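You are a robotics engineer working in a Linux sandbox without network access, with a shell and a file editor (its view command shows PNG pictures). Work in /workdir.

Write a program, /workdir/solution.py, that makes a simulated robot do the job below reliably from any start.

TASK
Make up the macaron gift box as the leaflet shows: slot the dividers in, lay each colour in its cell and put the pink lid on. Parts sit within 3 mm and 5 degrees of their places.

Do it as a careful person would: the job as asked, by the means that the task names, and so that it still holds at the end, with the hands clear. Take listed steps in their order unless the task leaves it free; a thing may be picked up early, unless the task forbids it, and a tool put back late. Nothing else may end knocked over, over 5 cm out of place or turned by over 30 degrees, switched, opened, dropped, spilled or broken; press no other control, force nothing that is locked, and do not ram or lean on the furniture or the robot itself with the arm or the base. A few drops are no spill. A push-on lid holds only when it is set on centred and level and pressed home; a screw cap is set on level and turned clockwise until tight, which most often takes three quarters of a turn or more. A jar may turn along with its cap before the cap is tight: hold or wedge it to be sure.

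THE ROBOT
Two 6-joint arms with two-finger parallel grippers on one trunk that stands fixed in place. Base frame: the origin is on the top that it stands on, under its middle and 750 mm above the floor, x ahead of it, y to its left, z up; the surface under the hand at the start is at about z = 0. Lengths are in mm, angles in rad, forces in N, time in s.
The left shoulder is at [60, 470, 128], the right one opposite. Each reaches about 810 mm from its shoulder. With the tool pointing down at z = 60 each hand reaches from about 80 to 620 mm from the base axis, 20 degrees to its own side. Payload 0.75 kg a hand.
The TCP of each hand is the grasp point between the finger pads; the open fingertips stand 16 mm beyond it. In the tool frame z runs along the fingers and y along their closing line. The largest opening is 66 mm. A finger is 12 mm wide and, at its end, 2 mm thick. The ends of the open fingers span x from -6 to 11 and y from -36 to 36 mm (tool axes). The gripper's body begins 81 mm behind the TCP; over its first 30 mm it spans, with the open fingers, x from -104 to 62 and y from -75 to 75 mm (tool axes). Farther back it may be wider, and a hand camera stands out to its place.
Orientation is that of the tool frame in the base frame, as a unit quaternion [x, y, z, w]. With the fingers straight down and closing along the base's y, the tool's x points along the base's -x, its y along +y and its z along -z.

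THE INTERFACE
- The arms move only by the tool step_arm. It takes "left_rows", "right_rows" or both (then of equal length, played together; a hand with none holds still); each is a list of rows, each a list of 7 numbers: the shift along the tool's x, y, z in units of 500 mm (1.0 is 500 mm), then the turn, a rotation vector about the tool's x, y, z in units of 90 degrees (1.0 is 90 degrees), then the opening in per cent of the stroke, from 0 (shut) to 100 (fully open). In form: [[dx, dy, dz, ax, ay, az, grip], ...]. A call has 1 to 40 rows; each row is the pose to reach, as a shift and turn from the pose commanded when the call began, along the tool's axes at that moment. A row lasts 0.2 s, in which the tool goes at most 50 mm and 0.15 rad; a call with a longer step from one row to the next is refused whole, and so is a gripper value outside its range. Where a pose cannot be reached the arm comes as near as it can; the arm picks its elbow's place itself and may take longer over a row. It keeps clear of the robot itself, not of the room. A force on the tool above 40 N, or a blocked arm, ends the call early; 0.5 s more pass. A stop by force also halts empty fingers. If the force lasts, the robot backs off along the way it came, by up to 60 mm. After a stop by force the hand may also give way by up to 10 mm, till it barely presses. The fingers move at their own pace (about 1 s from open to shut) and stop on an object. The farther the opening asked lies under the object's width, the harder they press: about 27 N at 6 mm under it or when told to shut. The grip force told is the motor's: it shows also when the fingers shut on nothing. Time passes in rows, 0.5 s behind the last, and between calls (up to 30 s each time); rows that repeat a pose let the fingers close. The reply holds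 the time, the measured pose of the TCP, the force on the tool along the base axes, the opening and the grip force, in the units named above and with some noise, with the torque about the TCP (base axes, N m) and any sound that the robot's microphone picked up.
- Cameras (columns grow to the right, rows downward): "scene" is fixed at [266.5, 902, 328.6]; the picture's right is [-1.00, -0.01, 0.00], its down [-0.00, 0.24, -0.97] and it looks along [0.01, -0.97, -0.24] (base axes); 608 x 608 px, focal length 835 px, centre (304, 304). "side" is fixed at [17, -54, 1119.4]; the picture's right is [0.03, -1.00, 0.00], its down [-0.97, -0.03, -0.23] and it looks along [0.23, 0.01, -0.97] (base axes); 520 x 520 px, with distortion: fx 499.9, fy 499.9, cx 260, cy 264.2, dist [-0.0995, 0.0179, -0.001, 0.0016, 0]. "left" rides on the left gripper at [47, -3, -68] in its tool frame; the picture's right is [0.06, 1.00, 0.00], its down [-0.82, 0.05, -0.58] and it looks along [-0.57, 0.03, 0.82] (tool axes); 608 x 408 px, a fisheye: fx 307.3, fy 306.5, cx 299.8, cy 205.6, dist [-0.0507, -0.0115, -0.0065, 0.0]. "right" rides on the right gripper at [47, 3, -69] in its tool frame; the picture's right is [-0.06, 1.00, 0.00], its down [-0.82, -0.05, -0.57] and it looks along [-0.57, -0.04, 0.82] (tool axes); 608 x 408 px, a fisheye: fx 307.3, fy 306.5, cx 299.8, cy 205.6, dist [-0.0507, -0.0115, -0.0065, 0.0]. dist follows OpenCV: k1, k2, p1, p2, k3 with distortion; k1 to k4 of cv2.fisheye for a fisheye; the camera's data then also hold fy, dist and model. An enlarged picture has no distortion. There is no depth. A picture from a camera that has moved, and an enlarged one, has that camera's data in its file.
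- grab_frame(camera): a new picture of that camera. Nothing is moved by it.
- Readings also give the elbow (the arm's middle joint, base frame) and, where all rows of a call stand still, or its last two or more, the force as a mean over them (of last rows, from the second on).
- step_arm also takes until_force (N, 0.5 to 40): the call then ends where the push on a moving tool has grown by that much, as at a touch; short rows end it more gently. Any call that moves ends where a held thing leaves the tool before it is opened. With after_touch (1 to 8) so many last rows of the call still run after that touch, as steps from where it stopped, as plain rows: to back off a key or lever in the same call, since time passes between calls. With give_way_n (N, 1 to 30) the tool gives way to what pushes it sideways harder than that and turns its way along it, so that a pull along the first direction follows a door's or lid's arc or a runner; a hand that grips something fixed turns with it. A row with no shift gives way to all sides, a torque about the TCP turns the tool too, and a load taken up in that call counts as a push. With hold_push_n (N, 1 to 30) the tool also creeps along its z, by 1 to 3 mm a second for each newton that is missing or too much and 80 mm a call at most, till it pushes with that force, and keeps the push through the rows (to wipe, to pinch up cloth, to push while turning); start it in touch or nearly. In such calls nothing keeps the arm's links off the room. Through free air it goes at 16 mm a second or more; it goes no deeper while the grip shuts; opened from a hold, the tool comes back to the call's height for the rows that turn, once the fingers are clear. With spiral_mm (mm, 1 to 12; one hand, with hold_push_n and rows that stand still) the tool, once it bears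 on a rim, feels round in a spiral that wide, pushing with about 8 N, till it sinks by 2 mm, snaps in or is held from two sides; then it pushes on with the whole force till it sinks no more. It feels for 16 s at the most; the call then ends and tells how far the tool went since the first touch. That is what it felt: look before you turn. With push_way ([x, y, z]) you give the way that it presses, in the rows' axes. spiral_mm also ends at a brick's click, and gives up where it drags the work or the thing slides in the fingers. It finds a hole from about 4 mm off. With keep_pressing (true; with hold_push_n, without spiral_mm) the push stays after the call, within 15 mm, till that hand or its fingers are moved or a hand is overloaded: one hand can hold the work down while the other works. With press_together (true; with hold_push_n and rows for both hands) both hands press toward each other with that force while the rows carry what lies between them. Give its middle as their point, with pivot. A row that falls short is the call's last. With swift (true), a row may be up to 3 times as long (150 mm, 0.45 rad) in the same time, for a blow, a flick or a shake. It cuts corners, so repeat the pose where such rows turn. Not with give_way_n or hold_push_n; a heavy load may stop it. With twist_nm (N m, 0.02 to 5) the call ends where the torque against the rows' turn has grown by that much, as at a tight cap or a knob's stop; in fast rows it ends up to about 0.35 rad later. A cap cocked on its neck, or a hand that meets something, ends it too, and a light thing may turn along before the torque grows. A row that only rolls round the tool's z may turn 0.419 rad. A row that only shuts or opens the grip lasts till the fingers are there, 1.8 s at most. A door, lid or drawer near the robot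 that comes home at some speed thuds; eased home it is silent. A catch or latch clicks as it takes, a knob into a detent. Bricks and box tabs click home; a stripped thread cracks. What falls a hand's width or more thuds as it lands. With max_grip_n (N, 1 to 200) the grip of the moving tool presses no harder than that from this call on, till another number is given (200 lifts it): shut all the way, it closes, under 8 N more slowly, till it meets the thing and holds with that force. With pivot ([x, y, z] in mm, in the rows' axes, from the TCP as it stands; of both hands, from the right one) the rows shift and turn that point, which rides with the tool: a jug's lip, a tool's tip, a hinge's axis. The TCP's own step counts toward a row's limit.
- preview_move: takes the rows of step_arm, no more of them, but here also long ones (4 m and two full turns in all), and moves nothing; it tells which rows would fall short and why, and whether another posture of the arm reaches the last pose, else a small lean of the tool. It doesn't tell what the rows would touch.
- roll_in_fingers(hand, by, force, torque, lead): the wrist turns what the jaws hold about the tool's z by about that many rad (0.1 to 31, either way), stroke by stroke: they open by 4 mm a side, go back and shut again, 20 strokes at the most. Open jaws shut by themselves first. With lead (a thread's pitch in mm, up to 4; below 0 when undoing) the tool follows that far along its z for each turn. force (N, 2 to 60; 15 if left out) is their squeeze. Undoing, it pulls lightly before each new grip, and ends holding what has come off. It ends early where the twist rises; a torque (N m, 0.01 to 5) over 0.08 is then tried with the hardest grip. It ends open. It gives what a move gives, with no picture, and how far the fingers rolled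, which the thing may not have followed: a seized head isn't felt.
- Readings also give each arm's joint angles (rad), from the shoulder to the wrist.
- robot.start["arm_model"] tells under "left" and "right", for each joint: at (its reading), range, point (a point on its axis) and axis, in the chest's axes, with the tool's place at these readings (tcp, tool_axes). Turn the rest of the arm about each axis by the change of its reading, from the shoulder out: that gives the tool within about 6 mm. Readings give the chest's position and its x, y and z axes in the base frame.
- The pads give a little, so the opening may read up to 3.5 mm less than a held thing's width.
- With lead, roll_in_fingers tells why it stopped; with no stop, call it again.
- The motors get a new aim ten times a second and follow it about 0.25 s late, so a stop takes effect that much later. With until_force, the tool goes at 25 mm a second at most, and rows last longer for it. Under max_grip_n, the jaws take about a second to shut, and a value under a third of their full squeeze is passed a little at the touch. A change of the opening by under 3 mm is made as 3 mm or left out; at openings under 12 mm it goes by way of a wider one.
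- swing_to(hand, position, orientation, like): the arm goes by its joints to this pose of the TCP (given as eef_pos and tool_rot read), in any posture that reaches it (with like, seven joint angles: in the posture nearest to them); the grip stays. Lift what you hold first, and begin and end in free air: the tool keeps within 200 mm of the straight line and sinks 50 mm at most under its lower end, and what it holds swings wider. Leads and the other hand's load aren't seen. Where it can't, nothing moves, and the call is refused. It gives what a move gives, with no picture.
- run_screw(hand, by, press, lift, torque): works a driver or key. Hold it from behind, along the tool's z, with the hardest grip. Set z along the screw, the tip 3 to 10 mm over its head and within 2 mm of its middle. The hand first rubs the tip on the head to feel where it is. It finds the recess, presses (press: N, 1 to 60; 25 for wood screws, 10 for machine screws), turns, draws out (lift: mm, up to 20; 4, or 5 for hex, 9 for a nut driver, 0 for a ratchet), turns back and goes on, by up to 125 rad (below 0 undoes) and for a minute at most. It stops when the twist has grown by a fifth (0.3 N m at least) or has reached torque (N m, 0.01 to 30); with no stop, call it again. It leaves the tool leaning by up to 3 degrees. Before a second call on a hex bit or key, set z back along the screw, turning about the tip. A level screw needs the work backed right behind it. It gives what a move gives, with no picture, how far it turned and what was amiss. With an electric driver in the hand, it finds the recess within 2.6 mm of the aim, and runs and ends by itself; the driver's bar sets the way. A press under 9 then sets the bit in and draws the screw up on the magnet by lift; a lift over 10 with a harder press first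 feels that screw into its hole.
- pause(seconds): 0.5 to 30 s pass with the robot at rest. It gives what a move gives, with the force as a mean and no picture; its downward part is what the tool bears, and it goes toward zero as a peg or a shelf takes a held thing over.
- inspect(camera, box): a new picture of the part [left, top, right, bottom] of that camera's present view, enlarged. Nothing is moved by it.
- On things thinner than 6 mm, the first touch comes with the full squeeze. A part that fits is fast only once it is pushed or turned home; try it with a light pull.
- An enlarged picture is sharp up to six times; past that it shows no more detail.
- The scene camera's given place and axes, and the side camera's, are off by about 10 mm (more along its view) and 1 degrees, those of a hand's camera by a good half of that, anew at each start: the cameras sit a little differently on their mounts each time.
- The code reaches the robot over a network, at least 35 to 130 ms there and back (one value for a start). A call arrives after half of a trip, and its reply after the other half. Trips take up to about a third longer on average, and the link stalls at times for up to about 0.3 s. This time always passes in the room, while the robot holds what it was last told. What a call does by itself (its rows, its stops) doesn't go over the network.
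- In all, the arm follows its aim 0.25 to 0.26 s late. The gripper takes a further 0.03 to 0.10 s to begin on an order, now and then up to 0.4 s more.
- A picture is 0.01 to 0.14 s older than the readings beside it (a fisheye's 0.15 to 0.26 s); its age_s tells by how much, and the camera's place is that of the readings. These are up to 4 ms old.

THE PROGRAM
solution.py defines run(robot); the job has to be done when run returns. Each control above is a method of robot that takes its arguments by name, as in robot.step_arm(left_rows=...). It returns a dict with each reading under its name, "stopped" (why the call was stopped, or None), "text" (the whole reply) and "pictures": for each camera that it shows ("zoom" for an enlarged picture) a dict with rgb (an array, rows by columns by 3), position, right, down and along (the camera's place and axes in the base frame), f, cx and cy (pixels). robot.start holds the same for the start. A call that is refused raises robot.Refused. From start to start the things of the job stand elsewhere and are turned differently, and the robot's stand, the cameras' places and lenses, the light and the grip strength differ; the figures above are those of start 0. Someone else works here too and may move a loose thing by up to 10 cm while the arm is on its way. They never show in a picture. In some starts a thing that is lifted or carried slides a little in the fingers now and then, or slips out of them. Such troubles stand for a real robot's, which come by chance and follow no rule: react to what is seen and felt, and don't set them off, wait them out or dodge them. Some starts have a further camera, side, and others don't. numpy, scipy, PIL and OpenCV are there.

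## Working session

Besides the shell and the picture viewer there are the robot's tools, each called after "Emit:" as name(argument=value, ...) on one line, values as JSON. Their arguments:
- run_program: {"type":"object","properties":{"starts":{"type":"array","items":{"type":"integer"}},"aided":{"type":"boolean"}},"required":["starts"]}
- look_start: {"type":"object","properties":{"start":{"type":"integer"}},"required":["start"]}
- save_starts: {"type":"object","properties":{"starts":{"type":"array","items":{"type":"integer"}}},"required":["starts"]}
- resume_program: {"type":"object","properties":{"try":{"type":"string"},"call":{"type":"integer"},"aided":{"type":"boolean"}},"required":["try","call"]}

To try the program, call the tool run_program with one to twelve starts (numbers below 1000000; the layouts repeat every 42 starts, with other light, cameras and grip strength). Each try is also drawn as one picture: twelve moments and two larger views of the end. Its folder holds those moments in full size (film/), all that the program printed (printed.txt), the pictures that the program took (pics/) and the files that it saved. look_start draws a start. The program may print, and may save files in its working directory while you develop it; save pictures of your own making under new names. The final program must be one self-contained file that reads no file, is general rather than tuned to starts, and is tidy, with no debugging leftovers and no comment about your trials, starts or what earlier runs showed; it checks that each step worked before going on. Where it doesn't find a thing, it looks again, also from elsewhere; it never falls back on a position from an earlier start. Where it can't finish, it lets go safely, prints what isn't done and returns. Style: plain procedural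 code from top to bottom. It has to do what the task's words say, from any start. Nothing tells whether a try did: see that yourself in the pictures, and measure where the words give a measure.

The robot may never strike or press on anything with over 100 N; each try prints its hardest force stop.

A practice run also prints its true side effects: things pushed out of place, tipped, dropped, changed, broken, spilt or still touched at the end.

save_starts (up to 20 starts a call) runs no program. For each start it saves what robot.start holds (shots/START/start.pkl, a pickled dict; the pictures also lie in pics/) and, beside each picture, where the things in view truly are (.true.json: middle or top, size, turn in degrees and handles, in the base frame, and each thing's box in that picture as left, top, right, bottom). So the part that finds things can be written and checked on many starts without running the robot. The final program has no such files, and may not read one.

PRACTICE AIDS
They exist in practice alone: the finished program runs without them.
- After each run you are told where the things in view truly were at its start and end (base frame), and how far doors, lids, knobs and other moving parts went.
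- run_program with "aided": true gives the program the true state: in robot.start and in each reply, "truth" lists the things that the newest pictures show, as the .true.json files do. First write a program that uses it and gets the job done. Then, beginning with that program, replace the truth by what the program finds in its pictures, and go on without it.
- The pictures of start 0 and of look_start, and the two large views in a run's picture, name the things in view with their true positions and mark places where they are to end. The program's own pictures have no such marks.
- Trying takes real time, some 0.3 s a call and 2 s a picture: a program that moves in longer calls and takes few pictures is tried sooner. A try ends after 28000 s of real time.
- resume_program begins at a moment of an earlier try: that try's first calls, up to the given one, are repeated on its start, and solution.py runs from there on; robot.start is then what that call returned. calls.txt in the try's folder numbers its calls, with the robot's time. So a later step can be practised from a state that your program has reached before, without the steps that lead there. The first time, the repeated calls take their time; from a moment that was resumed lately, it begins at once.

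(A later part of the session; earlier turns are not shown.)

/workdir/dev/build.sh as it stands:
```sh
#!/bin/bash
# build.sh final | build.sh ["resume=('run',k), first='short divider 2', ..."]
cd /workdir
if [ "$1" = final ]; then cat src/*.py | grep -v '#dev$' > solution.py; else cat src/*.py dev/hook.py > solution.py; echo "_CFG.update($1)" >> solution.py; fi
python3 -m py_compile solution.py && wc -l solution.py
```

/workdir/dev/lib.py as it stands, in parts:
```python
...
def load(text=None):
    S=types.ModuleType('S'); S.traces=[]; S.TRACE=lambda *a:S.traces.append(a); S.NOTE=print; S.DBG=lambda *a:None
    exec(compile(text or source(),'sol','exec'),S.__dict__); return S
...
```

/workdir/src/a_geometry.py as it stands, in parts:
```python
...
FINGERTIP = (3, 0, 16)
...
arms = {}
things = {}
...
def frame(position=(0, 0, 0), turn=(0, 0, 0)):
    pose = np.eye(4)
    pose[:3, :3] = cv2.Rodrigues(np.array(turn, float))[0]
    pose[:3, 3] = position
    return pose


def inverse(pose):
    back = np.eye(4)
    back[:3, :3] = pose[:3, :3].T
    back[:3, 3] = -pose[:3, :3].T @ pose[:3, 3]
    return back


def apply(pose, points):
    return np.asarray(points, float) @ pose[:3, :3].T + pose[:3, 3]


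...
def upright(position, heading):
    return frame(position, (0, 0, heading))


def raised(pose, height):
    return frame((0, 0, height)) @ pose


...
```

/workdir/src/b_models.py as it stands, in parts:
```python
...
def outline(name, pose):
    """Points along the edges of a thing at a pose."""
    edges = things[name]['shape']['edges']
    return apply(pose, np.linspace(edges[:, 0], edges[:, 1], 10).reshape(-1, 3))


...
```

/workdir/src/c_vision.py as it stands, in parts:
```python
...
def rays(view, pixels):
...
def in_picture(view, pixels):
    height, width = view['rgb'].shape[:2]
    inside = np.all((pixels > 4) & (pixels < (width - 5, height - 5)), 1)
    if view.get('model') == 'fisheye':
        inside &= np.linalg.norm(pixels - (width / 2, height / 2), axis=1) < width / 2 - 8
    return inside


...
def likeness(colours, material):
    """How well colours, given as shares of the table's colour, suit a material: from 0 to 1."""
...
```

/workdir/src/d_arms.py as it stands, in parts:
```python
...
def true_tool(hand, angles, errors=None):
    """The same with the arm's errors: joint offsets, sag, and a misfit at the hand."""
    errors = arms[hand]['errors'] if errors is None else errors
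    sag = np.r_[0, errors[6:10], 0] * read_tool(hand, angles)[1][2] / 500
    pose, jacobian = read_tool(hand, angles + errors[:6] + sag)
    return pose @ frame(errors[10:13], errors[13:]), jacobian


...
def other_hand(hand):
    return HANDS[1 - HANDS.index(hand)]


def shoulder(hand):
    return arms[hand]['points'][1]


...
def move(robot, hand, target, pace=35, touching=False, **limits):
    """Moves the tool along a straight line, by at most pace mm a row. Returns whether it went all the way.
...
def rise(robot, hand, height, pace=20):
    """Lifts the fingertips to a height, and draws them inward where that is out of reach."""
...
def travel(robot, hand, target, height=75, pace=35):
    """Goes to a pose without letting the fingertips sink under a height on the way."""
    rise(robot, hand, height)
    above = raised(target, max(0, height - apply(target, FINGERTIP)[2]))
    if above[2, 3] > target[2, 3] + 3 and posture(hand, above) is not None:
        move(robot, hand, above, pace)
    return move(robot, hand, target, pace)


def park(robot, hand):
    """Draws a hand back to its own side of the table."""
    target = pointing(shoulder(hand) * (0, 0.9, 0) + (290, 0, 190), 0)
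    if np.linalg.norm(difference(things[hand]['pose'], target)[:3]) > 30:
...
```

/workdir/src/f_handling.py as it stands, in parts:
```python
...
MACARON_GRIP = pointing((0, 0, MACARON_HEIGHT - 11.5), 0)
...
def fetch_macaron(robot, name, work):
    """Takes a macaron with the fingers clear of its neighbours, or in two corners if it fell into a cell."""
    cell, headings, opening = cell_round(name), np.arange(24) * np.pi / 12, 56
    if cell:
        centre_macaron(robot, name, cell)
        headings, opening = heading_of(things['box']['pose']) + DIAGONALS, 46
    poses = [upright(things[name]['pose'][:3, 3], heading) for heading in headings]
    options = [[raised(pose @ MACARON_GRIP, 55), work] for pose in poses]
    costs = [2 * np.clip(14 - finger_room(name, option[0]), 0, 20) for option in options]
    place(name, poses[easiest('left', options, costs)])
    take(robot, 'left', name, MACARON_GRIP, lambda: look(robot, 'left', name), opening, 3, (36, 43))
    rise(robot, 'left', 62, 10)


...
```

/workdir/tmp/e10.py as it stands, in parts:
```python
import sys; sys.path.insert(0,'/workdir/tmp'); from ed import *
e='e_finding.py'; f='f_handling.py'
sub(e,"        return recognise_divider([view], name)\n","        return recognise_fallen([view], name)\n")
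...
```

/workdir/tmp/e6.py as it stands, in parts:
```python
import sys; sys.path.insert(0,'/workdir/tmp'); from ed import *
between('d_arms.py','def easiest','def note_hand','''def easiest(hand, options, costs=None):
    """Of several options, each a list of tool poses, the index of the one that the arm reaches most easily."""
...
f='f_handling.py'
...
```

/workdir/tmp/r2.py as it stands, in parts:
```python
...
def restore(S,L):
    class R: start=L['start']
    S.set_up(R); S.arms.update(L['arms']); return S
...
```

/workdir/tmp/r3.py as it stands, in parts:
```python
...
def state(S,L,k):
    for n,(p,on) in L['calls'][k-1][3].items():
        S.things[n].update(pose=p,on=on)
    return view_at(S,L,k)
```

View /workdir/tmp/a.png

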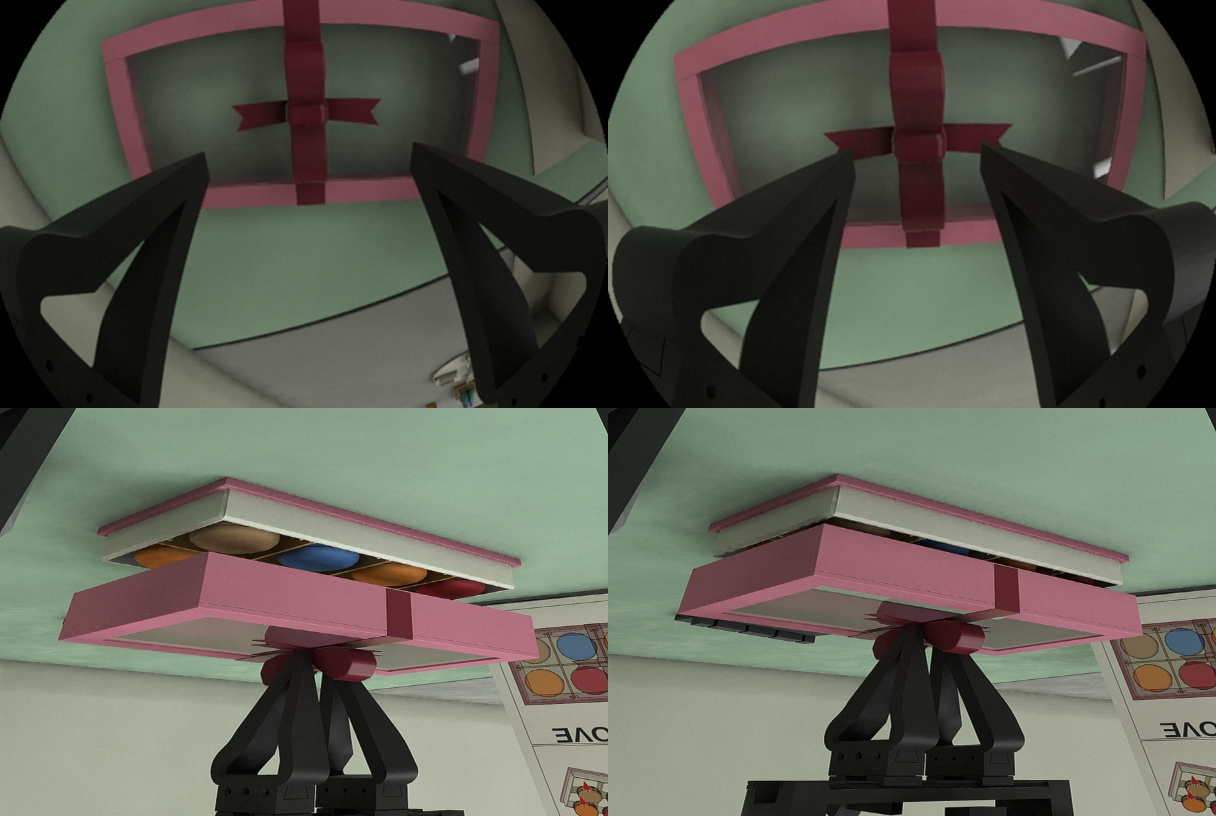

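```bash
cd /workdir; cat tmp/r2.py; cat > tmp/t11.py <<'E'
import sys; sys.path.insert(0,'/workdir/tmp'); from r3 import *
import glob,os
out={}
runs=sorted(glob.glob('/workdir/runs/031_*')+glob.glob('/workdir/runs/025_*')+glob.glob('/workdir/runs/020_*')+glob.glob('/workdir/runs/030_*')+glob.glob('/workdir/runs/028_*')+glob.glob('/workdir/runs/026_*'))
for d in runs:
    run=os.path.basename(d); lay=int(run.split('start')[1])%42
    if lay in out: continue
    L=log(run); S=restore(load(),L)
    ks=[k+1 for k in range(50) if L['calls'][k][0]=='grab_frame']
    vs=[]
    for k in ks:
        v=state(S,L,k); h=v['hand']; v['pose']=S.true_tool(h,v['angles'])[0]@S.arms[h]['mount']; vs.append(v)
    for n in list(S.things): 
        if n!='x': S.things[n]['pose']=S.UNSEEN
    # silhouette fit: table pixels must not lie inside the board, paper-like ones should
    P=[];Q=[]
    for v in vs:
        im=cv2.GaussianBlur(v['image'],(0,0),1); g=np.stack(np.meshgrid(np.arange(4,604,5),np.arange(4,404,5)),-1).reshape(-1,2); g=g[S.in_picture(v,g)]
        c=im[g[:,1],g[:,0]]; t=S.likeness(c,S.TABLE)>.5; dark=c[:,1]<.35
        R=S.rays(v,g.astype(float))@v['pose'][:3,:3].T; o=v['pose'][:3,3]
        ok=(R[:,2]<-.15)&~dark; f=o+R*(-o[2]/np.minimum(R[:,2],-.1))[:,None]; ok&=(f[:,0]>420)&(f[:,0]<700)&(np.abs(f[:,1])<340)
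        P.append(np.c_[np.tile(o,(ok.sum(),1)),R[ok]]); Q.append(t[ok])
    P=np.concatenate(P);Q=np.concatenate(Q)
    def cost(p):
        T=S.inverse(S.upright((p[0],p[1],0),p[2])); o=S.apply(T,P[:,:3]); r=P[:,3:]@T[:3,:3].T
        n=np.array([1,0,-.505]); s=-(o@n)/(r@n); x=o+r*s[:,None]
        m=np.minimum(np.minimum(x[:,2],265-x[:,2]),210-np.abs(x[:,1])); m[s<0]=-99; ins=1/(1+np.exp(-np.clip(m/2,-30,30)))
        return (ins*Q).sum()*2+((1-ins)*~Q).sum()
    from scipy.optimize import minimize
    b=min(((cost((x,y,0)),(x,y,0)) for x in range(460,560,15) for y in range(-80,81,20)))[1]
    r=minimize(lambda p:cost((p[0],p[1],p[2]/200)),b,method='Nelder-Mead',options=dict(initial_simplex=np.array(b)+np.r_[[np.zeros(3)],np.eye(3)*10],xatol=.5,fatol=1))
    out[lay]=(r.x[0],r.x[1],r.x[2]/200); print(run,lay,np.round([r.x[0]+96.5,r.x[1],np.degrees(r.x[2]/200)-90]),flush=True)
pickle.dump(out,open('/workdir/tmp/leaf.pkl','wb'))
E
python3 tmp/t11.py
```

```text
import sys; sys.path.insert(0,'/workdir/dev'); from show import *
def restore(S,L):
    class R: start=L['start']
    S.set_up(R); S.arms.update(L['arms']); return S
def view_at(S,L,k):
    n,a,r,th=L['calls'][k-1]; hand=a['camera']; p=list(r['pictures'].values())[0]
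    for j in range(k,0,-1):
        if 'left_eef_pos' in L['calls'][j-1][2]: S.note_readings(L['calls'][j-1][2]); break
    return S.as_view(hand,p)
if __name__=='__main__':
  for run in ('011*0','011*1','011*5','011*7'):
    L=log(run); S=restore(load(),L)
    S.place('rack',L['things']['rack'][0])
    for k in sorted({f[0] for f in L['fits'] if f[1]=='rack' and f[5]>.4}):
        v=view_at(S,L,k); p,s=S.fit(v,'rack',S.UNSURE); S.place('rack',p); print(run,k,round(s,2),p[:3,3],np.degrees(S.twist(p)[3:]),end=' | ')
        print('flip %.2f'%S.fit(v,'rack',S.UNSURE,p@S.upright((0,0,0),np.pi))[1])
        for n in S.family('rack')[1:]:
            q,s=S.fit(v,n,(3,1.5,.5,.06,.005,.02)); t=S.twist(S.inverse(S.things[n]['pose'])@q); print('     ',n,round(s,2),t[:3],np.degrees(t[3:]))
020_start10 10 [610.  52. -95.]
020_start15 15 [616. -47. -88.]
020_start27 27 [564.   3. -89.]
020_start5 5 [625.   6. -90.]
020_start8 8 [673.  36. -91.]
020_start9 9 [664. -39. -90.]
025_start22 22 [608. -28. -92.]
025_start23 23 [667. -23. -92.]
025_start24 24 [566. -43. -90.]
025_start26 26 [665.  -9. -90.]
025_start28 28 [661.  16. -90.]
025_start29 29 [669. -40. -90.]
025_start30 30 [605.   6. -88.]
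025_start31 31 [617.  98. -98.]
026_start42 0 [606.  14. -86.]
026_start43 1 [654. -50. -91.]
026_start44 2 [667.  -4. -88.]
026_start45 3 [631. -11. -90.]
028_start48 6 [657.  11. -88.]
028_start49 7 [658.  -1. -89.]
030_start53 11 [573.  50. -90.]
031_start54 12 [674.   8. -90.]
031_start55 13 [613.  33. -87.]
031_start56 14 [596. -14. -92.]
031_start58 16 [656. -12. -91.]
031_start59 17 [620. -37. -91.]
031_start60 18 [621. -49. -92.]
031_start61 19 [599.  29. -87.]
031_start62 20 [659.   3. -90.]
031_start63 21 [669. -38. -90.]
```

```bash
cd /workdir; cat > tmp/t12.py <<'E'
import sys; sys.path.insert(0,'/workdir/tmp'); from r3 import *
import glob,os
leaf=pickle.load(open('/workdir/tmp/leaf.pkl','rb'))
S=load()
def box(lo,hi): return np.stack(np.meshgrid(*np.linspace(lo,hi,5).T),-1).reshape(-1,3)
H=np.r_[box((-30,-78,-160),(30,78,-81)),box((-135,-40,-170),(-30,40,-81)),box((40,-25,-110),(72,25,-55)),[(3,36,16),(3,-36,16),(0,70,-50),(0,-70,-50)]]
for d in sorted(sum((glob.glob(f'/workdir/runs/{r}_*') for r in sys.argv[1:]),[])):
    run=os.path.basename(d); lay=int(run.split('start')[1])%42
    if lay not in leaf: continue
    L=log(run); restore(S,L); T=S.inverse(S.upright(leaf[lay][:2]+(0,),leaf[lay][2])); res=[]
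    for k,(n,kw,r,th) in enumerate(L['calls']):
        if n!='step_arm': continue
        h='left' if 'left_rows' in kw else 'right'; p0=th[h][0]; pts=H; tag=''
        held=[a for a,(p,on) in th.items() if on==h and 'finger' not in a]
        if held: pts=np.r_[H,S.outline(held[0],S.inverse(p0)@th[held[0]][0])]; tag=held[0]
        best=(1e9,)
        for row in kw[h+'_rows']:
            p=p0@S.frame(np.array(row[:3])*500,np.array(row[3:6])*np.pi/2); x=S.apply(T@p,pts)
            dd=np.stack([(.505*x[:,2]-x[:,0])*.89,np.abs(x[:,1])-210,x[:,2]-265]); dist=np.linalg.norm(np.maximum(dd,0),axis=0)+np.minimum(dd.max(0),0)
            if dist.min()<best[0]: best=(round(dist.min()),k,h,tag,p[:3,3].round())
        res.append(best)
    res.sort(key=lambda b:b[0]); print(run,[b for b in res[:3] if b[0]<45] or res[0][0])
E
python3 tmp/t12.py 020 021 025 031 | sed 's/array//g'
```

```text
020_start10 [(6, 558, 'right', 'lid', ([ 475., -268.,   96.])), (42, 23, 'right', '', ([ 508., -318.,  160.])), (44, 557, 'right', 'lid', ([ 525., -312.,   66.]))]
020_start15 45
020_start27 [(14, 481, 'right', 'lid', ([ 362., -214.,   96.])), (29, 470, 'left', '', ([420., 236., 100.])), (33, 471, 'left', '', ([419., 238., 101.]))]
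020_start5 61
020_start8 68
020_start9 78
021_start11 [(13, 419, 'right', 'lid', ([ 402., -251.,   95.])), (39, 58, 'right', 'box', ([285.,  12.,  45.])), (39, 418, 'right', 'lid', ([ 438., -289.,  110.]))]
021_start12 63
021_start13 [(-29, 449, 'right', 'lid', ([ 522., -248.,   89.])), (23, 448, 'right', 'lid', ([ 590., -317.,   68.])), (40, 23, 'right', '', ([ 572., -333.,  169.]))]
021_start14 [(21, 427, 'right', 'lid', ([ 421., -305.,   60.])), (37, 337, 'left', '', ([419., 216.,  35.])), (37, 338, 'left', '', ([419., 216.,  36.]))]
021_start16 47
021_start17 78
021_start18 97
021_start19 [(-10, 428, 'right', 'lid', ([ 464., -260.,   89.]))]
021_start20 74
021_start21 89
025_start22 [(41, 407, 'left', '', ([428., 200.,  36.])), (41, 409, 'left', '', ([427., 201.,  36.])), (41, 410, 'left', '', ([427., 200.,  36.]))]
025_start23 96
025_start24 [(8, 351, 'left', '', ([391., 200.,  36.])), (8, 352, 'left', '', ([391., 200.,  36.])), (9, 349, 'left', '', ([389., 197.,  37.]))]
025_start26 [(33, 438, 'right', 'lid', ([ 506., -346.,   94.]))]
025_start28 [(13, 422, 'right', 'lid', ([ 507., -299.,   94.]))]
025_start29 [(34, 478, 'right', '', ([ 459., -235.,   51.])), (34, 481, 'right', '', ([ 459., -232.,   50.])), (35, 479, 'right', '', ([ 463., -233.,   54.]))]
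025_start30 46
025_start31 [(1, 438, 'right', 'lid', ([ 479., -224.,   96.])), (36, 23, 'right', '', ([ 544., -289.,  168.])), (41, 272, 'left', '', ([408., 214.,  35.]))]
031_start54 61
031_start55 [(-27, 453, 'right', 'lid', ([ 524., -248.,   92.])), (21, 452, 'right', 'lid', ([ 592., -316.,   58.])), (39, 23, 'right', '', ([ 572., -332.,  169.]))]
031_start56 [(22, 449, 'right', 'lid', ([ 421., -306.,   61.])), (35, 356, 'left', '', ([422., 218.,  36.])), (35, 358, 'left', '', ([421., 216.,  35.]))]
031_start57 51
031_start58 49
031_start59 78
031_start60 46
031_start61 [(-9, 409, 'right', 'lid', ([ 467., -261.,   90.]))]
031_start62 [(28, 464, 'right', 'lid', ([ 483., -293.,   56.]))]
031_start63 [(13, 419, 'right', 'lid', ([ 484., -316.,   98.]))]
031_start64 [(44, 58, 'right', 'box', ([306., -32.,  45.]))]
031_start65 95
```

```bash
cd /workdir; python3 - <<'E'
import sys; sys.path.insert(0,'tmp'); from ed import *
sub('d_arms.py','''    """Goes to a pose without letting the fingertips sink under a height on the way."""
    rise(robot, hand, height)
    above = raised(target, max(0, height - apply(target, FINGERTIP)[2]))
''','''    """Goes to a pose without letting the fingertips sink under a height on the way.

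    The lid goes round the leaflet: it is drawn in toward the shoulder before it crosses the table.
    """
    rise(robot, hand, height)
    above = raised(target, max(0, height - apply(target, FINGERTIP)[2]))
    for end in (things[hand]['pose'], above):
        if arms[hand]['load'] == 'lid' and end[0, 3] > 360:
            outward = (end[:3, 3] - shoulder(hand)) * (1, 1, 0)
            move(robot, hand, frame(outward * (330 - end[0, 3]) / outward[0]) @ end, pace)
''')
sub('f_handling.py',"options = [[raised(pose @ MACARON_GRIP, 55), work] for pose in poses]","options = [[raised(pose @ MACARON_GRIP, 55), pose @ MACARON_GRIP, work] for pose in poses]")
E
dev/build.sh ""; cp -r src old/src_032
```

```text
1921 solution.py
```

Emit:
run_program(starts=[97,103,94,69,73,66,70,67])

```text
start 97: the program ran to its end; ended at 778 s after 447 calls; force stops 0; side effects: none; picture: runs/032_start97/film.png
truly, at the start (base frame, mm): gift box middle [368.0, 40.0, 13.0], turned -89.0 degrees; long divider middle [338.0, -281.0, 20.0], turned -102.0 degrees; short divider middle [244.0, -261.0, 20.0], turned -102.0 degrees; short divider middle [275.0, -267.0, 20.0], turned -102.0 degrees; short divider middle [306.0, -274.0, 20.0], turned -102.0 degrees; red macaron middle [369.0, 318.0, 17.0], turned -93.0 degrees; orange macaron middle [439.0, 241.0, 17.0], turned -56.0 degrees; blue macaron middle [300.0, 394.0, 17.0], turned -19.0 degrees; beige macaron middle [293.0, 248.0, 17.0], turned 18.0 degrees; blue macaron middle [366.0, 245.0, 17.0], turned -82.0 degrees; beige macaron middle [373.0, 391.0, 17.0], turned -45.0 degrees; red macaron middle [442.0, 314.0, 17.0], turned -8.0 degrees; orange macaron middle [297.0, 321.0, 17.0], turned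 29.0 degrees; gift box lid middle [583.0, -325.0, 26.0], turned -114.0 degrees; square tray middle [369.0, 318.0, 6.0], turned -93.0 degrees; black macaron middle [446.0, 387.0, 17.0], turned -93.0 degrees
truly, at the end (base frame, mm): gift box middle [220.0, -9.0, 13.0], turned 178.0 degrees; long divider middle [220.0, -9.0, 16.0], turned -2.0 degrees; short divider middle [271.0, -10.0, 16.0], turned -92.0 degrees; short divider middle [170.0, -7.0, 16.0], turned -92.0 degrees; short divider middle [220.0, -9.0, 16.0], turned -92.0 degrees; red macaron middle [296.0, 15.0, 17.0], turned -139.0 degrees; orange macaron middle [145.0, -31.0, 17.0], turned 48.0 degrees; blue macaron middle [195.0, 17.0, 17.0], turned -80.0 degrees; beige macaron middle [244.0, -34.0, 17.0], turned -13.0 degrees; blue macaron middle [294.0, -36.0, 17.0], turned -83.0 degrees; beige macaron middle [146.0, 20.0, 17.0], turned -16.0 degrees; red macaron middle [195.0, -32.0, 17.0], turned -69.0 degrees; orange macaron middle [246.0, 15.0, 17.0], turned -2.0 degrees; gift box lid middle [221.0, -9.0, 32.0], turned 178.0 degrees; square tray middle [369.0, 318.0, 6.0], turned -93.0 degrees; black macaron middle [446.0, 387.0, 17.0], turned -93.0 degrees
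The gift box is made up.

start 103: the program ran to its end; ended at 757 s after 470 calls; force stops 0; side effects: none; picture: runs/032_start103/film.png
truly, at the start (base frame, mm): gift box middle [327.0, -10.0, 13.0], turned -165.0 degrees; long divider middle [295.0, -232.0, 20.0], turned -63.0 degrees; short divider middle [210.0, -276.0, 20.0], turned -63.0 degrees; short divider middle [238.0, -261.0, 20.0], turned -63.0 degrees; short divider middle [267.0, -247.0, 20.0], turned -63.0 degrees; red macaron middle [207.0, 270.0, 17.0], turned -77.0 degrees; orange macaron middle [295.0, 214.0, 17.0], turned -40.0 degrees; blue macaron middle [120.0, 325.0, 17.0], turned -3.0 degrees; beige macaron middle [152.0, 182.0, 17.0], turned 34.0 degrees; blue macaron middle [224.0, 198.0, 17.0], turned -66.0 degrees; beige macaron middle [191.0, 341.0, 17.0], turned -29.0 degrees; red macaron middle [279.0, 286.0, 17.0], turned 8.0 degrees; orange macaron middle [136.0, 253.0, 17.0], turned 45.0 degrees; gift box lid middle [498.0, -289.0, 26.0], turned 2.0 degrees; black macaron middle [263.0, 357.0, 17.0], turned -77.0 degrees; divider rack middle [253.0, -254.0, 8.0], turned -63.0 degrees
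truly, at the end (base frame, mm): gift box middle [217.0, -3.0, 13.0], turned 179.0 degrees; long divider middle [217.0, -4.0, 16.0], turned -1.0 degrees; short divider middle [167.0, -3.0, 16.0], turned -91.0 degrees; short divider middle [267.0, -4.0, 16.0], turned -91.0 degrees; short divider middle [217.0, -3.0, 16.0], turned -91.0 degrees; red macaron middle [142.0, -27.0, 17.0], turned -92.0 degrees; orange macaron middle [192.0, -27.0, 17.0], turned -71.0 degrees; blue macaron middle [242.0, -28.0, 17.0], turned -4.0 degrees; beige macaron middle [194.0, 22.0, 17.0], turned 33.0 degrees; blue macaron middle [143.0, 22.0, 17.0], turned -51.0 degrees; beige macaron middle [292.0, -29.0, 17.0], turned -45.0 degrees; red macaron middle [242.0, 22.0, 17.0], turned -23.0 degrees; orange macaron middle [293.0, 21.0, 17.0], turned 45.0 degrees; gift box lid middle [218.0, -3.0, 32.0], turned 180.0 degrees; black macaron middle [263.0, 357.0, 17.0], turned -77.0 degrees; divider rack middle [253.0, -254.0, 8.0], turned -63.0 degrees
The gift box is made up.

start 94: the program ran to its end; ended at 726 s after 454 calls; force stops 0; side effects: none; picture: runs/032_start94/film.png
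truly, at the start (base frame, mm): gift box middle [183.0, -11.0, 13.0], turned -43.0 degrees; long divider middle [277.0, -256.0, 20.0], turned -94.0 degrees; short divider middle [181.0, -249.0, 20.0], turned -94.0 degrees; short divider middle [213.0, -251.0, 20.0], turned -94.0 degrees; short divider middle [245.0, -254.0, 20.0], turned -94.0 degrees; red macaron middle [270.0, 267.0, 17.0], turned -91.0 degrees; orange macaron middle [341.0, 193.0, 17.0], turned -54.0 degrees; blue macaron middle [198.0, 342.0, 17.0], turned -17.0 degrees; beige macaron middle [195.0, 196.0, 17.0], turned 20.0 degrees; blue macaron middle [268.0, 194.0, 17.0], turned -80.0 degrees; beige macaron middle [271.0, 340.0, 17.0], turned -43.0 degrees; red macaron middle [343.0, 266.0, 17.0], turned -6.0 degrees; orange macaron middle [197.0, 269.0, 17.0], turned 31.0 degrees; gift box lid middle [520.0, -308.0, 26.0], turned -95.0 degrees; black macaron middle [344.0, 339.0, 17.0], turned -91.0 degrees; square tray middle [270.0, 267.0, 6.0], turned -91.0 degrees
truly, at the end (base frame, mm): gift box middle [215.0, -2.0, 13.0], turned 0.0 degrees; long divider middle [215.0, -2.0, 16.0], turned 0.0 degrees; short divider middle [165.0, -2.0, 16.0], turned -90.0 degrees; short divider middle [265.0, -2.0, 16.0], turned -90.0 degrees; short divider middle [215.0, -2.0, 16.0], turned -90.0 degrees; red macaron middle [241.0, 22.0, 17.0], turned -122.0 degrees; orange macaron middle [191.0, -26.0, 17.0], turned -85.0 degrees; blue macaron middle [141.0, 22.0, 17.0], turned -19.0 degrees; beige macaron middle [191.0, 23.0, 17.0], turned 3.0 degrees; blue macaron middle [240.0, -27.0, 17.0], turned -96.0 degrees; beige macaron middle [291.0, -28.0, 17.0], turned -74.0 degrees; red macaron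 middle [140.0, -27.0, 17.0], turned -112.0 degrees; orange macaron middle [291.0, 23.0, 17.0], turned 15.0 degrees; gift box lid middle [215.0, -3.0, 32.0], turned 0.0 degrees; black macaron middle [344.0, 339.0, 17.0], turned -91.0 degrees; square tray middle [270.0, 267.0, 6.0], turned -91.0 degrees
The gift box is made up.

start 69: the program ran to its end; ended at 739 s after 476 calls; force stops 0; side effects: none; picture: runs/032_start69/film.png
truly, at the start (base frame, mm): gift box middle [265.0, -41.0, 13.0], turned 136.0 degrees; long divider middle [211.0, -276.0, 20.0], turned -56.0 degrees; short divider middle [131.0, -330.0, 20.0], turned -56.0 degrees; short divider middle [157.0, -312.0, 20.0], turned -56.0 degrees; short divider middle [184.0, -294.0, 20.0], turned -56.0 degrees; red macaron middle [147.0, 235.0, 17.0], turned -95.0 degrees; orange macaron middle [213.0, 155.0, 17.0], turned -58.0 degrees; blue macaron middle [82.0, 314.0, 17.0], turned -21.0 degrees; beige macaron middle [68.0, 169.0, 17.0], turned 16.0 degrees; blue macaron middle [140.0, 162.0, 17.0], turned -84.0 degrees; beige macaron middle [154.0, 307.0, 17.0], turned -47.0 degrees; red macaron middle [220.0, 228.0, 17.0], turned -10.0 degrees; orange macaron middle [75.0, 242.0, 17.0], turned 27.0 degrees; gift box lid middle [476.0, -399.0, 26.0], turned 138.0 degrees; black macaron middle [227.0, 301.0, 17.0], turned -95.0 degrees; leaflet middle [556.0, 13.0, 133.0], turned -88.0 degrees
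truly, at the end (base frame, mm): gift box middle [207.0, -1.0, 13.0], turned -179.0 degrees; long divider middle [207.0, -1.0, 16.0], turned 1.0 degrees; short divider middle [156.0, -2.0, 16.0], turned 91.0 degrees; short divider middle [257.0, -1.0, 16.0], turned 90.0 degrees; short divider middle [207.0, -1.0, 16.0], turned -89.0 degrees; red macaron middle [132.0, -27.0, 17.0], turned -92.0 degrees; orange macaron middle [282.0, 25.0, 17.0], turned -60.0 degrees; blue macaron middle [232.0, -26.0, 17.0], turned -7.0 degrees; beige macaron middle [181.0, 24.0, 17.0], turned 30.0 degrees; blue macaron middle [131.0, 23.0, 17.0], turned -55.0 degrees; beige macaron middle [283.0, -25.0, 17.0], turned -63.0 degrees; red macaron middle [231.0, 25.0, 17.0], turned -25.0 degrees; orange macaron middle [183.0, -26.0, 17.0], turned 26.0 degrees; gift box lid middle [207.0, -1.0, 32.0], turned -179.0 degrees; black macaron middle [227.0, 301.0, 17.0], turned -95.0 degrees; divider rack middle [172.0, -302.0, 8.0], turned -57.0 degrees
The gift box is made up.

start 73: the program ran to its end; ended at 727 s after 457 calls; force stops 0; side effects: none; picture: runs/032_start73/film.png
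truly, at the start (base frame, mm): gift box middle [201.0, -68.0, 13.0], turned 127.0 degrees; long divider middle [373.0, -292.0, 20.0], turned -98.0 degrees; short divider middle [278.0, -279.0, 20.0], turned -98.0 degrees; short divider middle [309.0, -283.0, 20.0], turned -98.0 degrees; short divider middle [341.0, -288.0, 20.0], turned -98.0 degrees; red macaron middle [333.0, 223.0, 17.0], turned -98.0 degrees; orange macaron middle [395.0, 141.0, 17.0], turned -61.0 degrees; blue macaron middle [270.0, 306.0, 17.0], turned -24.0 degrees; beige macaron middle [250.0, 161.0, 17.0], turned 13.0 degrees; blue macaron middle [323.0, 151.0, 17.0], turned -87.0 degrees; beige macaron middle [343.0, 296.0, 17.0], turned -50.0 degrees; red macaron middle [405.0, 214.0, 17.0], turned -13.0 degrees; orange macaron middle [260.0, 233.0, 17.0], turned 24.0 degrees; gift box lid middle [561.0, -283.0, 26.0], turned -114.0 degrees; divider rack middle [325.0, -285.0, 8.0], turned -98.0 degrees; square tray middle [333.0, 223.0, 6.0], turned -98.0 degrees
truly, at the end (base frame, mm): gift box middle [213.0, -6.0, 13.0], turned -179.0 degrees; long divider middle [212.0, -6.0, 16.0], turned 1.0 degrees; short divider middle [162.0, -7.0, 16.0], turned -89.0 degrees; short divider middle [263.0, -5.0, 16.0], turned -89.0 degrees; short divider middle [213.0, -6.0, 16.0], turned -89.0 degrees; red macaron middle [138.0, -33.0, 17.0], turned -131.0 degrees; orange macaron middle [188.0, -33.0, 17.0], turned -44.0 degrees; blue macaron middle [238.0, -31.0, 17.0], turned -53.0 degrees; beige macaron middle [186.0, 19.0, 17.0], turned 2.0 degrees; blue macaron middle [137.0, 18.0, 17.0], turned -71.0 degrees; beige macaron middle [288.0, -29.0, 17.0], turned -79.0 degrees; red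 macaron middle [237.0, 20.0, 17.0], turned 18.0 degrees; orange macaron middle [288.0, 21.0, 17.0], turned 10.0 degrees; gift box lid middle [213.0, -7.0, 32.0], turned 1.0 degrees; divider rack middle [327.0, -285.0, 8.0], turned -98.0 degrees; black macaron middle [415.0, 286.0, 17.0], turned -98.0 degrees
The gift box is made up.

start 66: the program ran to its end; ended at 734 s after 473 calls; force stops 0; side effects: none; picture: runs/032_start66/film.png
truly, at the start (base frame, mm): gift box middle [307.0, -62.0, 13.0], turned 89.0 degrees; long divider middle [251.0, -288.0, 20.0], turned -98.0 degrees; short divider middle [156.0, -274.0, 20.0], turned -98.0 degrees; short divider middle [188.0, -279.0, 20.0], turned -98.0 degrees; short divider middle [220.0, -283.0, 20.0], turned -98.0 degrees; red macaron middle [297.0, 248.0, 17.0], turned -71.0 degrees; orange macaron middle [390.0, 203.0, 17.0], turned -34.0 degrees; blue macaron middle [205.0, 294.0, 17.0], turned 3.0 degrees; beige macaron middle [252.0, 155.0, 17.0], turned 40.0 degrees; blue macaron middle [321.0, 179.0, 17.0], turned -60.0 degrees; beige macaron middle [274.0, 317.0, 17.0], turned -23.0 degrees; red macaron middle [366.0, 272.0, 17.0], turned 14.0 degrees; orange macaron middle [228.0, 225.0, 17.0], turned 51.0 degrees; gift box lid middle [461.0, -415.0, 26.0], turned -99.0 degrees; square tray middle [297.0, 248.0, 6.0], turned -71.0 degrees; leaflet middle [564.0, -40.0, 133.0], turned -90.0 degrees
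truly, at the end (base frame, mm): gift box middle [210.0, -4.0, 13.0], turned 179.0 degrees; long divider middle [210.0, -4.0, 16.0], turned -1.0 degrees; short divider middle [260.0, -5.0, 16.0], turned -91.0 degrees; short divider middle [159.0, -3.0, 16.0], turned -91.0 degrees; short divider middle [209.0, -4.0, 16.0], turned -91.0 degrees; red macaron middle [184.0, -28.0, 17.0], turned -102.0 degrees; orange macaron middle [135.0, -28.0, 17.0], turned -23.0 degrees; blue macaron middle [185.0, 23.0, 17.0], turned 77.0 degrees; beige macaron middle [135.0, 24.0, 17.0], turned 84.0 degrees; blue macaron middle [283.0, -30.0, 17.0], turned -46.0 degrees; beige macaron middle [234.0, -29.0, 17.0], turned -54.0 degrees; red macaron middle [285.0, 20.0, 17.0], turned -32.0 degrees; orange macaron middle [236.0, 21.0, 17.0], turned 35.0 degrees; gift box lid middle [209.0, -4.0, 32.0], turned -1.0 degrees; black macaron middle [343.0, 341.0, 17.0], turned -71.0 degrees; divider rack middle [204.0, -281.0, 8.0], turned -98.0 degrees
Trouble: the blue macaron 2 is no longer where it was.
The gift box is made up.

start 70: the program ran to its end; ended at 724 s after 443 calls; force stops 0; side effects: none; picture: runs/032_start70/film.png
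truly, at the start (base frame, mm): gift box middle [391.0, 72.0, 13.0], turned -1.0 degrees; long divider middle [386.0, -159.0, 20.0], turned -114.0 degrees; short divider middle [299.0, -120.0, 20.0], turned -114.0 degrees; short divider middle [328.0, -133.0, 20.0], turned -114.0 degrees; short divider middle [357.0, -146.0, 20.0], turned -114.0 degrees; red macaron middle [280.0, 309.0, 17.0], turned -101.0 degrees; orange macaron middle [338.0, 224.0, 17.0], turned -64.0 degrees; blue macaron middle [222.0, 395.0, 17.0], turned -27.0 degrees; beige macaron middle [195.0, 251.0, 17.0], turned 10.0 degrees; blue macaron middle [267.0, 238.0, 17.0], turned -90.0 degrees; beige macaron middle [294.0, 381.0, 17.0], turned -53.0 degrees; red macaron middle [352.0, 296.0, 17.0], turned -16.0 degrees; orange macaron middle [209.0, 323.0, 17.0], turned 21.0 degrees; gift box lid middle [557.0, -364.0, 26.0], turned 173.0 degrees; black macaron middle [366.0, 368.0, 17.0], turned -101.0 degrees; divider rack middle [342.0, -139.0, 8.0], turned -114.0 degrees
truly, at the end (base frame, mm): gift box middle [217.0, -15.0, 13.0], turned 21.0 degrees; long divider middle [218.0, -16.0, 16.0], turned 21.0 degrees; short divider middle [171.0, -33.0, 16.0], turned -69.0 degrees; short divider middle [265.0, 2.0, 16.0], turned -69.0 degrees; short divider middle [218.0, -15.0, 16.0], turned -69.0 degrees; red macaron middle [156.0, -66.0, 17.0], turned -139.0 degrees; orange macaron middle [280.0, 34.0, 17.0], turned -89.0 degrees; blue macaron middle [250.0, -29.0, 17.0], turned -82.0 degrees; beige macaron middle [185.0, -1.0, 17.0], turned -14.0 degrees; blue macaron middle [138.0, -19.0, 17.0], turned -114.0 degrees; beige macaron middle [296.0, -12.0, 17.0], turned -92.0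 degrees; red macaron middle [232.0, 17.0, 17.0], turned -55.0 degrees; orange macaron middle [203.0, -47.0, 17.0], turned -19.0 degrees; gift box lid middle [217.0, -16.0, 32.0], turned 21.0 degrees; black macaron middle [366.0, 368.0, 17.0], turned -101.0 degrees; square tray middle [280.0, 310.0, 6.0], turned -101.0 degrees
The gift box is made up.

start 67: the program ran to its end; ended at 715 s after 438 calls; force stops 0; side effects: none; picture: runs/032_start67/film.png
truly, at the start (base frame, mm): gift box middle [345.0, -72.0, 13.0], turned 87.0 degrees; long divider middle [217.0, -284.0, 20.0], turned -70.0 degrees; short divider middle [126.0, -317.0, 20.0], turned -70.0 degrees; short divider middle [156.0, -306.0, 20.0], turned -70.0 degrees; short divider middle [186.0, -295.0, 20.0], turned -70.0 degrees; red macaron middle [322.0, 251.0, 17.0], turned -110.0 degrees; orange macaron middle [366.0, 157.0, 17.0], turned -73.0 degrees; blue macaron middle [278.0, 344.0, 17.0], turned -36.0 degrees; beige macaron middle [229.0, 206.0, 17.0], turned 1.0 degrees; blue macaron middle [297.0, 182.0, 17.0], turned -99.0 degrees; beige macaron middle [346.0, 319.0, 17.0], turned -62.0 degrees; red macaron middle [391.0, 226.0, 17.0], turned -25.0 degrees; orange macaron middle [253.0, 275.0, 17.0], turned 12.0 degrees; gift box lid middle [400.0, -446.0, 26.0], turned -155.0 degrees; square tray middle [322.0, 251.0, 6.0], turned -110.0 degrees; black macaron middle [415.0, 295.0, 17.0], turned -110.0 degrees
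truly, at the end (base frame, mm): gift box middle [216.0, -4.0, 13.0], turned -180.0 degrees; long divider middle [217.0, -4.0, 16.0], turned 0.0 degrees; short divider middle [266.0, -4.0, 16.0], turned 90.0 degrees; short divider middle [166.0, -4.0, 16.0], turned 90.0 degrees; short divider middle [217.0, -4.0, 16.0], turned -90.0 degrees; red macaron middle [292.0, 22.0, 17.0], turned -139.0 degrees; orange macaron middle [142.0, -29.0, 17.0], turned -162.0 degrees; blue macaron middle [192.0, 21.0, 17.0], turned -80.0 degrees; beige macaron middle [241.0, -28.0, 17.0], turned -14.0 degrees; blue macaron middle [292.0, -29.0, 17.0], turned -84.0 degrees; beige macaron middle [142.0, 22.0, 17.0], turned -32.0 degrees; red macaron middle [192.0, -29.0, 17.0], turned -55.0 degrees; orange macaron middle [241.0, 22.0, 17.0], turned -3.0 degrees; gift box lid middle [217.0, -4.0, 32.0], turned 0.0 degrees; black macaron middle [415.0, 295.0, 17.0], turned -110.0 degrees; square tray middle [322.0, 251.0, 6.0], turned -110.0 degrees
The gift box is made up.
```

```bash
cd /workdir; python3 tmp/t12.py 032 | sed 's/array//g'; grep -h -E "TROUBLE|again|cut short|no posture" runs/032_*/notes.txt runs/031_*/notes.txt | cut -c1-170; python3 - <<'E'
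import cv2,glob,numpy as np
rows=[]
for s in (97,103,94,69,73,66,70,67):
    f=sorted(glob.glob(f'runs/032_start{s}/film/*.png'))
    a,b=cv2.imread(f[0]),cv2.imread(f[-1])
    im=np.hstack([cv2.resize(x,(336,252)) for x in (a,b)]); cv2.putText(im,str(s),(4,16),0,.6,(0,0,255),2); rows.append(im)
print(a.shape)
cv2.imwrite('tmp/a.png',np.vstack([np.hstack(rows[i:i+2]) for i in range(0,8,2)]))
E
```

```text
032_start103 47
032_start66 [(33, 304, 'left', '', ([390., 198.,  36.])), (33, 305, 'left', '', ([391., 197.,  37.])), (34, 303, 'left', '', ([394., 195.,  42.]))]
032_start69 70
032_start70 56
032_start73 [(35, 23, 'right', '', ([ 544., -288.,  169.])), (44, 434, 'right', 'lid', ([ 567., -285.,   85.]))]
032_start94 46
032_start97 [(22, 423, 'right', 'lid', ([ 586., -314.,   77.])), (23, 424, 'right', 'lid', ([ 572., -316.,   90.])), (42, 23, 'right', '', ([ 568., -333.,  169.]))]
[369] TROUBLE the blue macaron 2 is no longer where it was 
[298] TROUBLE the red macaron 2 is no longer where it was 
[341] cut short left stopped in row 12 (left hand): the held thing left the tool; the commanded pose is now the measured one 
[341] TROUBLE the orange macaron 2 slipped out of the fingers 
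[322] cut short left stopped in row 12 (left hand): the held thing left the tool; the commanded pose is now the measured one 
[322] TROUBLE the red macaron 2 slipped out of the fingers 
[264] cut short left stopped in row 5 (left hand): the held thing left the tool; the commanded pose is now the measured one 
[264] TROUBLE the red macaron 1 slipped out of the fingers 
[297] TROUBLE the orange macaron 1 is no longer where it was 
[442] TROUBLE the lid is no longer where it was 
(400, 640, 3)
```

View /workdir/tmp/a.png

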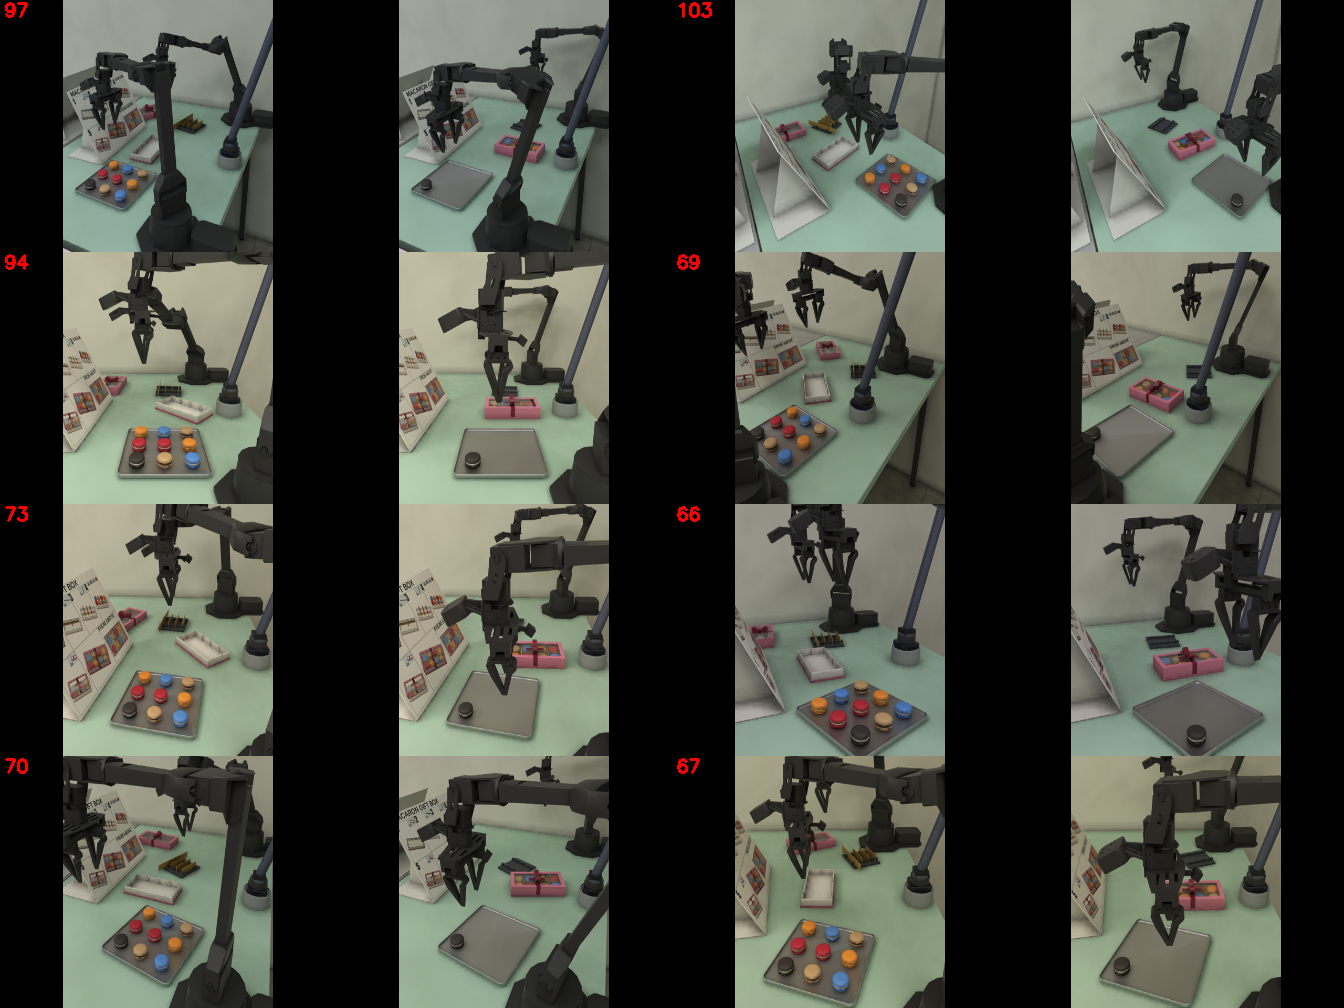

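```bash
cd /workdir; cat > tmp/t13.py <<'E'
import sys; sys.path.insert(0,'/workdir/tmp'); from r3 import *
import glob,os
S=load()
def box(lo,hi): return np.stack(np.meshgrid(*np.linspace(lo,hi,4).T),-1).reshape(-1,3)
BX=[((-30,-78,-160),(30,78,-81)),((-135,-40,-170),(-30,40,-81)),((40,-25,-110),(72,25,-55)),((-26,-75,-81),(18,75,-45)),((-12,-45,-45),(14,45,16)),((-35,-35,-260),(35,35,-160))]
H=np.concatenate([box(*b) for b in BX])
def dhand(x): return min(np.linalg.norm(x-np.clip(x,lo,hi),axis=1).min() for lo,hi in BX)
for d in sorted(sum((glob.glob(f'/workdir/runs/{r}_*') for r in sys.argv[1:]),[])):
    run=os.path.basename(d); L=log(run); restore(S,L); B={}
    def up(key,v,*a):
        if v<B.get(key,(1e9,))[0]: B[key]=(round(float(v)),)+a
    for k,(n,kw,r,th) in enumerate(L['calls']):
        if n!='step_arm' or k<2: continue
        h='left' if 'left_rows' in kw else 'right'; o=S.other_hand(h); p0=th[h][0]
        held=[a for a,(p,on) in th.items() if on==h and 'finger' not in a]
        load_=S.outline(held[0],S.inverse(p0)@th[held[0]][0])[::3] if held else None
        rows=kw[h+'_rows']; far=np.linalg.norm(rows[-1][:2])*500>60
        for row in rows:
            p=p0@S.frame(np.array(row[:3])*500,np.array(row[3:6])*np.pi/2); x=S.apply(p,H)
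            up('hand-pole',np.hypot(x[:,0],x[:,1]).min()-38,k,h); up('hand-hand',dhand(S.apply(S.inverse(th[o][0]),x)),k,h)
            if held:
                y=S.apply(p,load_); up('load-pole',np.hypot(y[:,0],y[:,1]).min()-38,k,held[0]); up('load-hand',dhand(S.apply(S.inverse(th[o][0]),y)),k,held[0])
                up('load-foot',min(np.linalg.norm(y[:,:2]-S.shoulder(a)[:2],axis=1).min() for a in S.HANDS)-100,k,held[0])
            if far:
                pts=np.r_[y,S.apply(p,[(3,-30,16),(3,30,16)])] if held else S.apply(p,[(3,-34,16),(3,34,16)])
                for a,(q,on) in th.items():
                    if on in S.HANDS or a in S.HANDS or a in held or (held and on==held[0]) or np.linalg.norm(q[:3,3]-p[:3,3])>300: continue
                    pl=S.things[a]['shape']['planes']; w=S.apply(S.inverse(q),pts)
                    up('thing',(pl[...,:3]@w.T+pl[...,3:]).max(1).min(),k,held[0] if held else h,a)
    print(run[4:],{k:v for k,v in B.items() if v[0]<25})
E
python3 tmp/t13.py 032 031
```

```text
start54 {'hand-pole': (-17, 42, 'left'), 'thing': (-1, 429, 'lid', 'orange macaron 1')}
start55 {'hand-pole': (-29, 42, 'left'), 'thing': (13, 453, 'lid', 'red macaron 2')}
start56 {'hand-pole': (-17, 43, 'right'), 'thing': (17, 323, 'left', 'red macaron 2')}
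start57 {'hand-pole': (-17, 43, 'right'), 'thing': (22, 358, 'orange macaron 2', 'beige macaron 2')}
start58 {'hand-pole': (-26, 43, 'right'), 'thing': (9, 421, 'lid', 'beige macaron 2')}
start59 {'hand-pole': (-32, 80, 'right'), 'thing': (-2, 448, 'lid', 'orange macaron 1')}
start60 {'hand-pole': (-17, 43, 'right'), 'thing': (20, 431, 'lid', 'orange macaron 2')}
start61 {'hand-pole': (-15, 43, 'right'), 'thing': (-8, 409, 'lid', 'orange macaron 1')}
start62 {'hand-pole': (-12, 43, 'right'), 'thing': (18, 328, 'red macaron 2', 'blue macaron 2')}
start63 {'hand-pole': (-21, 43, 'right'), 'thing': (18, 420, 'lid', 'beige macaron 1')}
start64 {'hand-pole': (-21, 43, 'right'), 'thing': (-6, 425, 'lid', 'orange macaron 1')}
start65 {'hand-pole': (-23, 44, 'right'), 'thing': (4, 428, 'lid', 'beige macaron 2')}
start103 {'hand-pole': (-16, 43, 'right'), 'thing': (8, 447, 'lid', 'red macaron 1')}
start66 {'hand-pole': (-23, 43, 'right'), 'thing': (13, 320, 'left', 'red macaron 2')}
start67 {'hand-pole': (-7, 46, 'right'), 'thing': (19, 259, 'red macaron 1', 'orange macaron 1')}
start69 {'hand-pole': (-17, 43, 'right')}
start70 {'hand-pole': (-17, 42, 'left'), 'thing': (16, 81, 'long divider', 'short divider 1')}
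start73 {'hand-pole': (-22, 43, 'right'), 'thing': (20, 82, 'long divider', 'short divider 1')}
start94 {'hand-pole': (-26, 43, 'right'), 'thing': (21, 83, 'long divider', 'short divider 1')}
start97 {'hand-pole': (-29, 42, 'left'), 'thing': (14, 424, 'lid', 'rack')}
```

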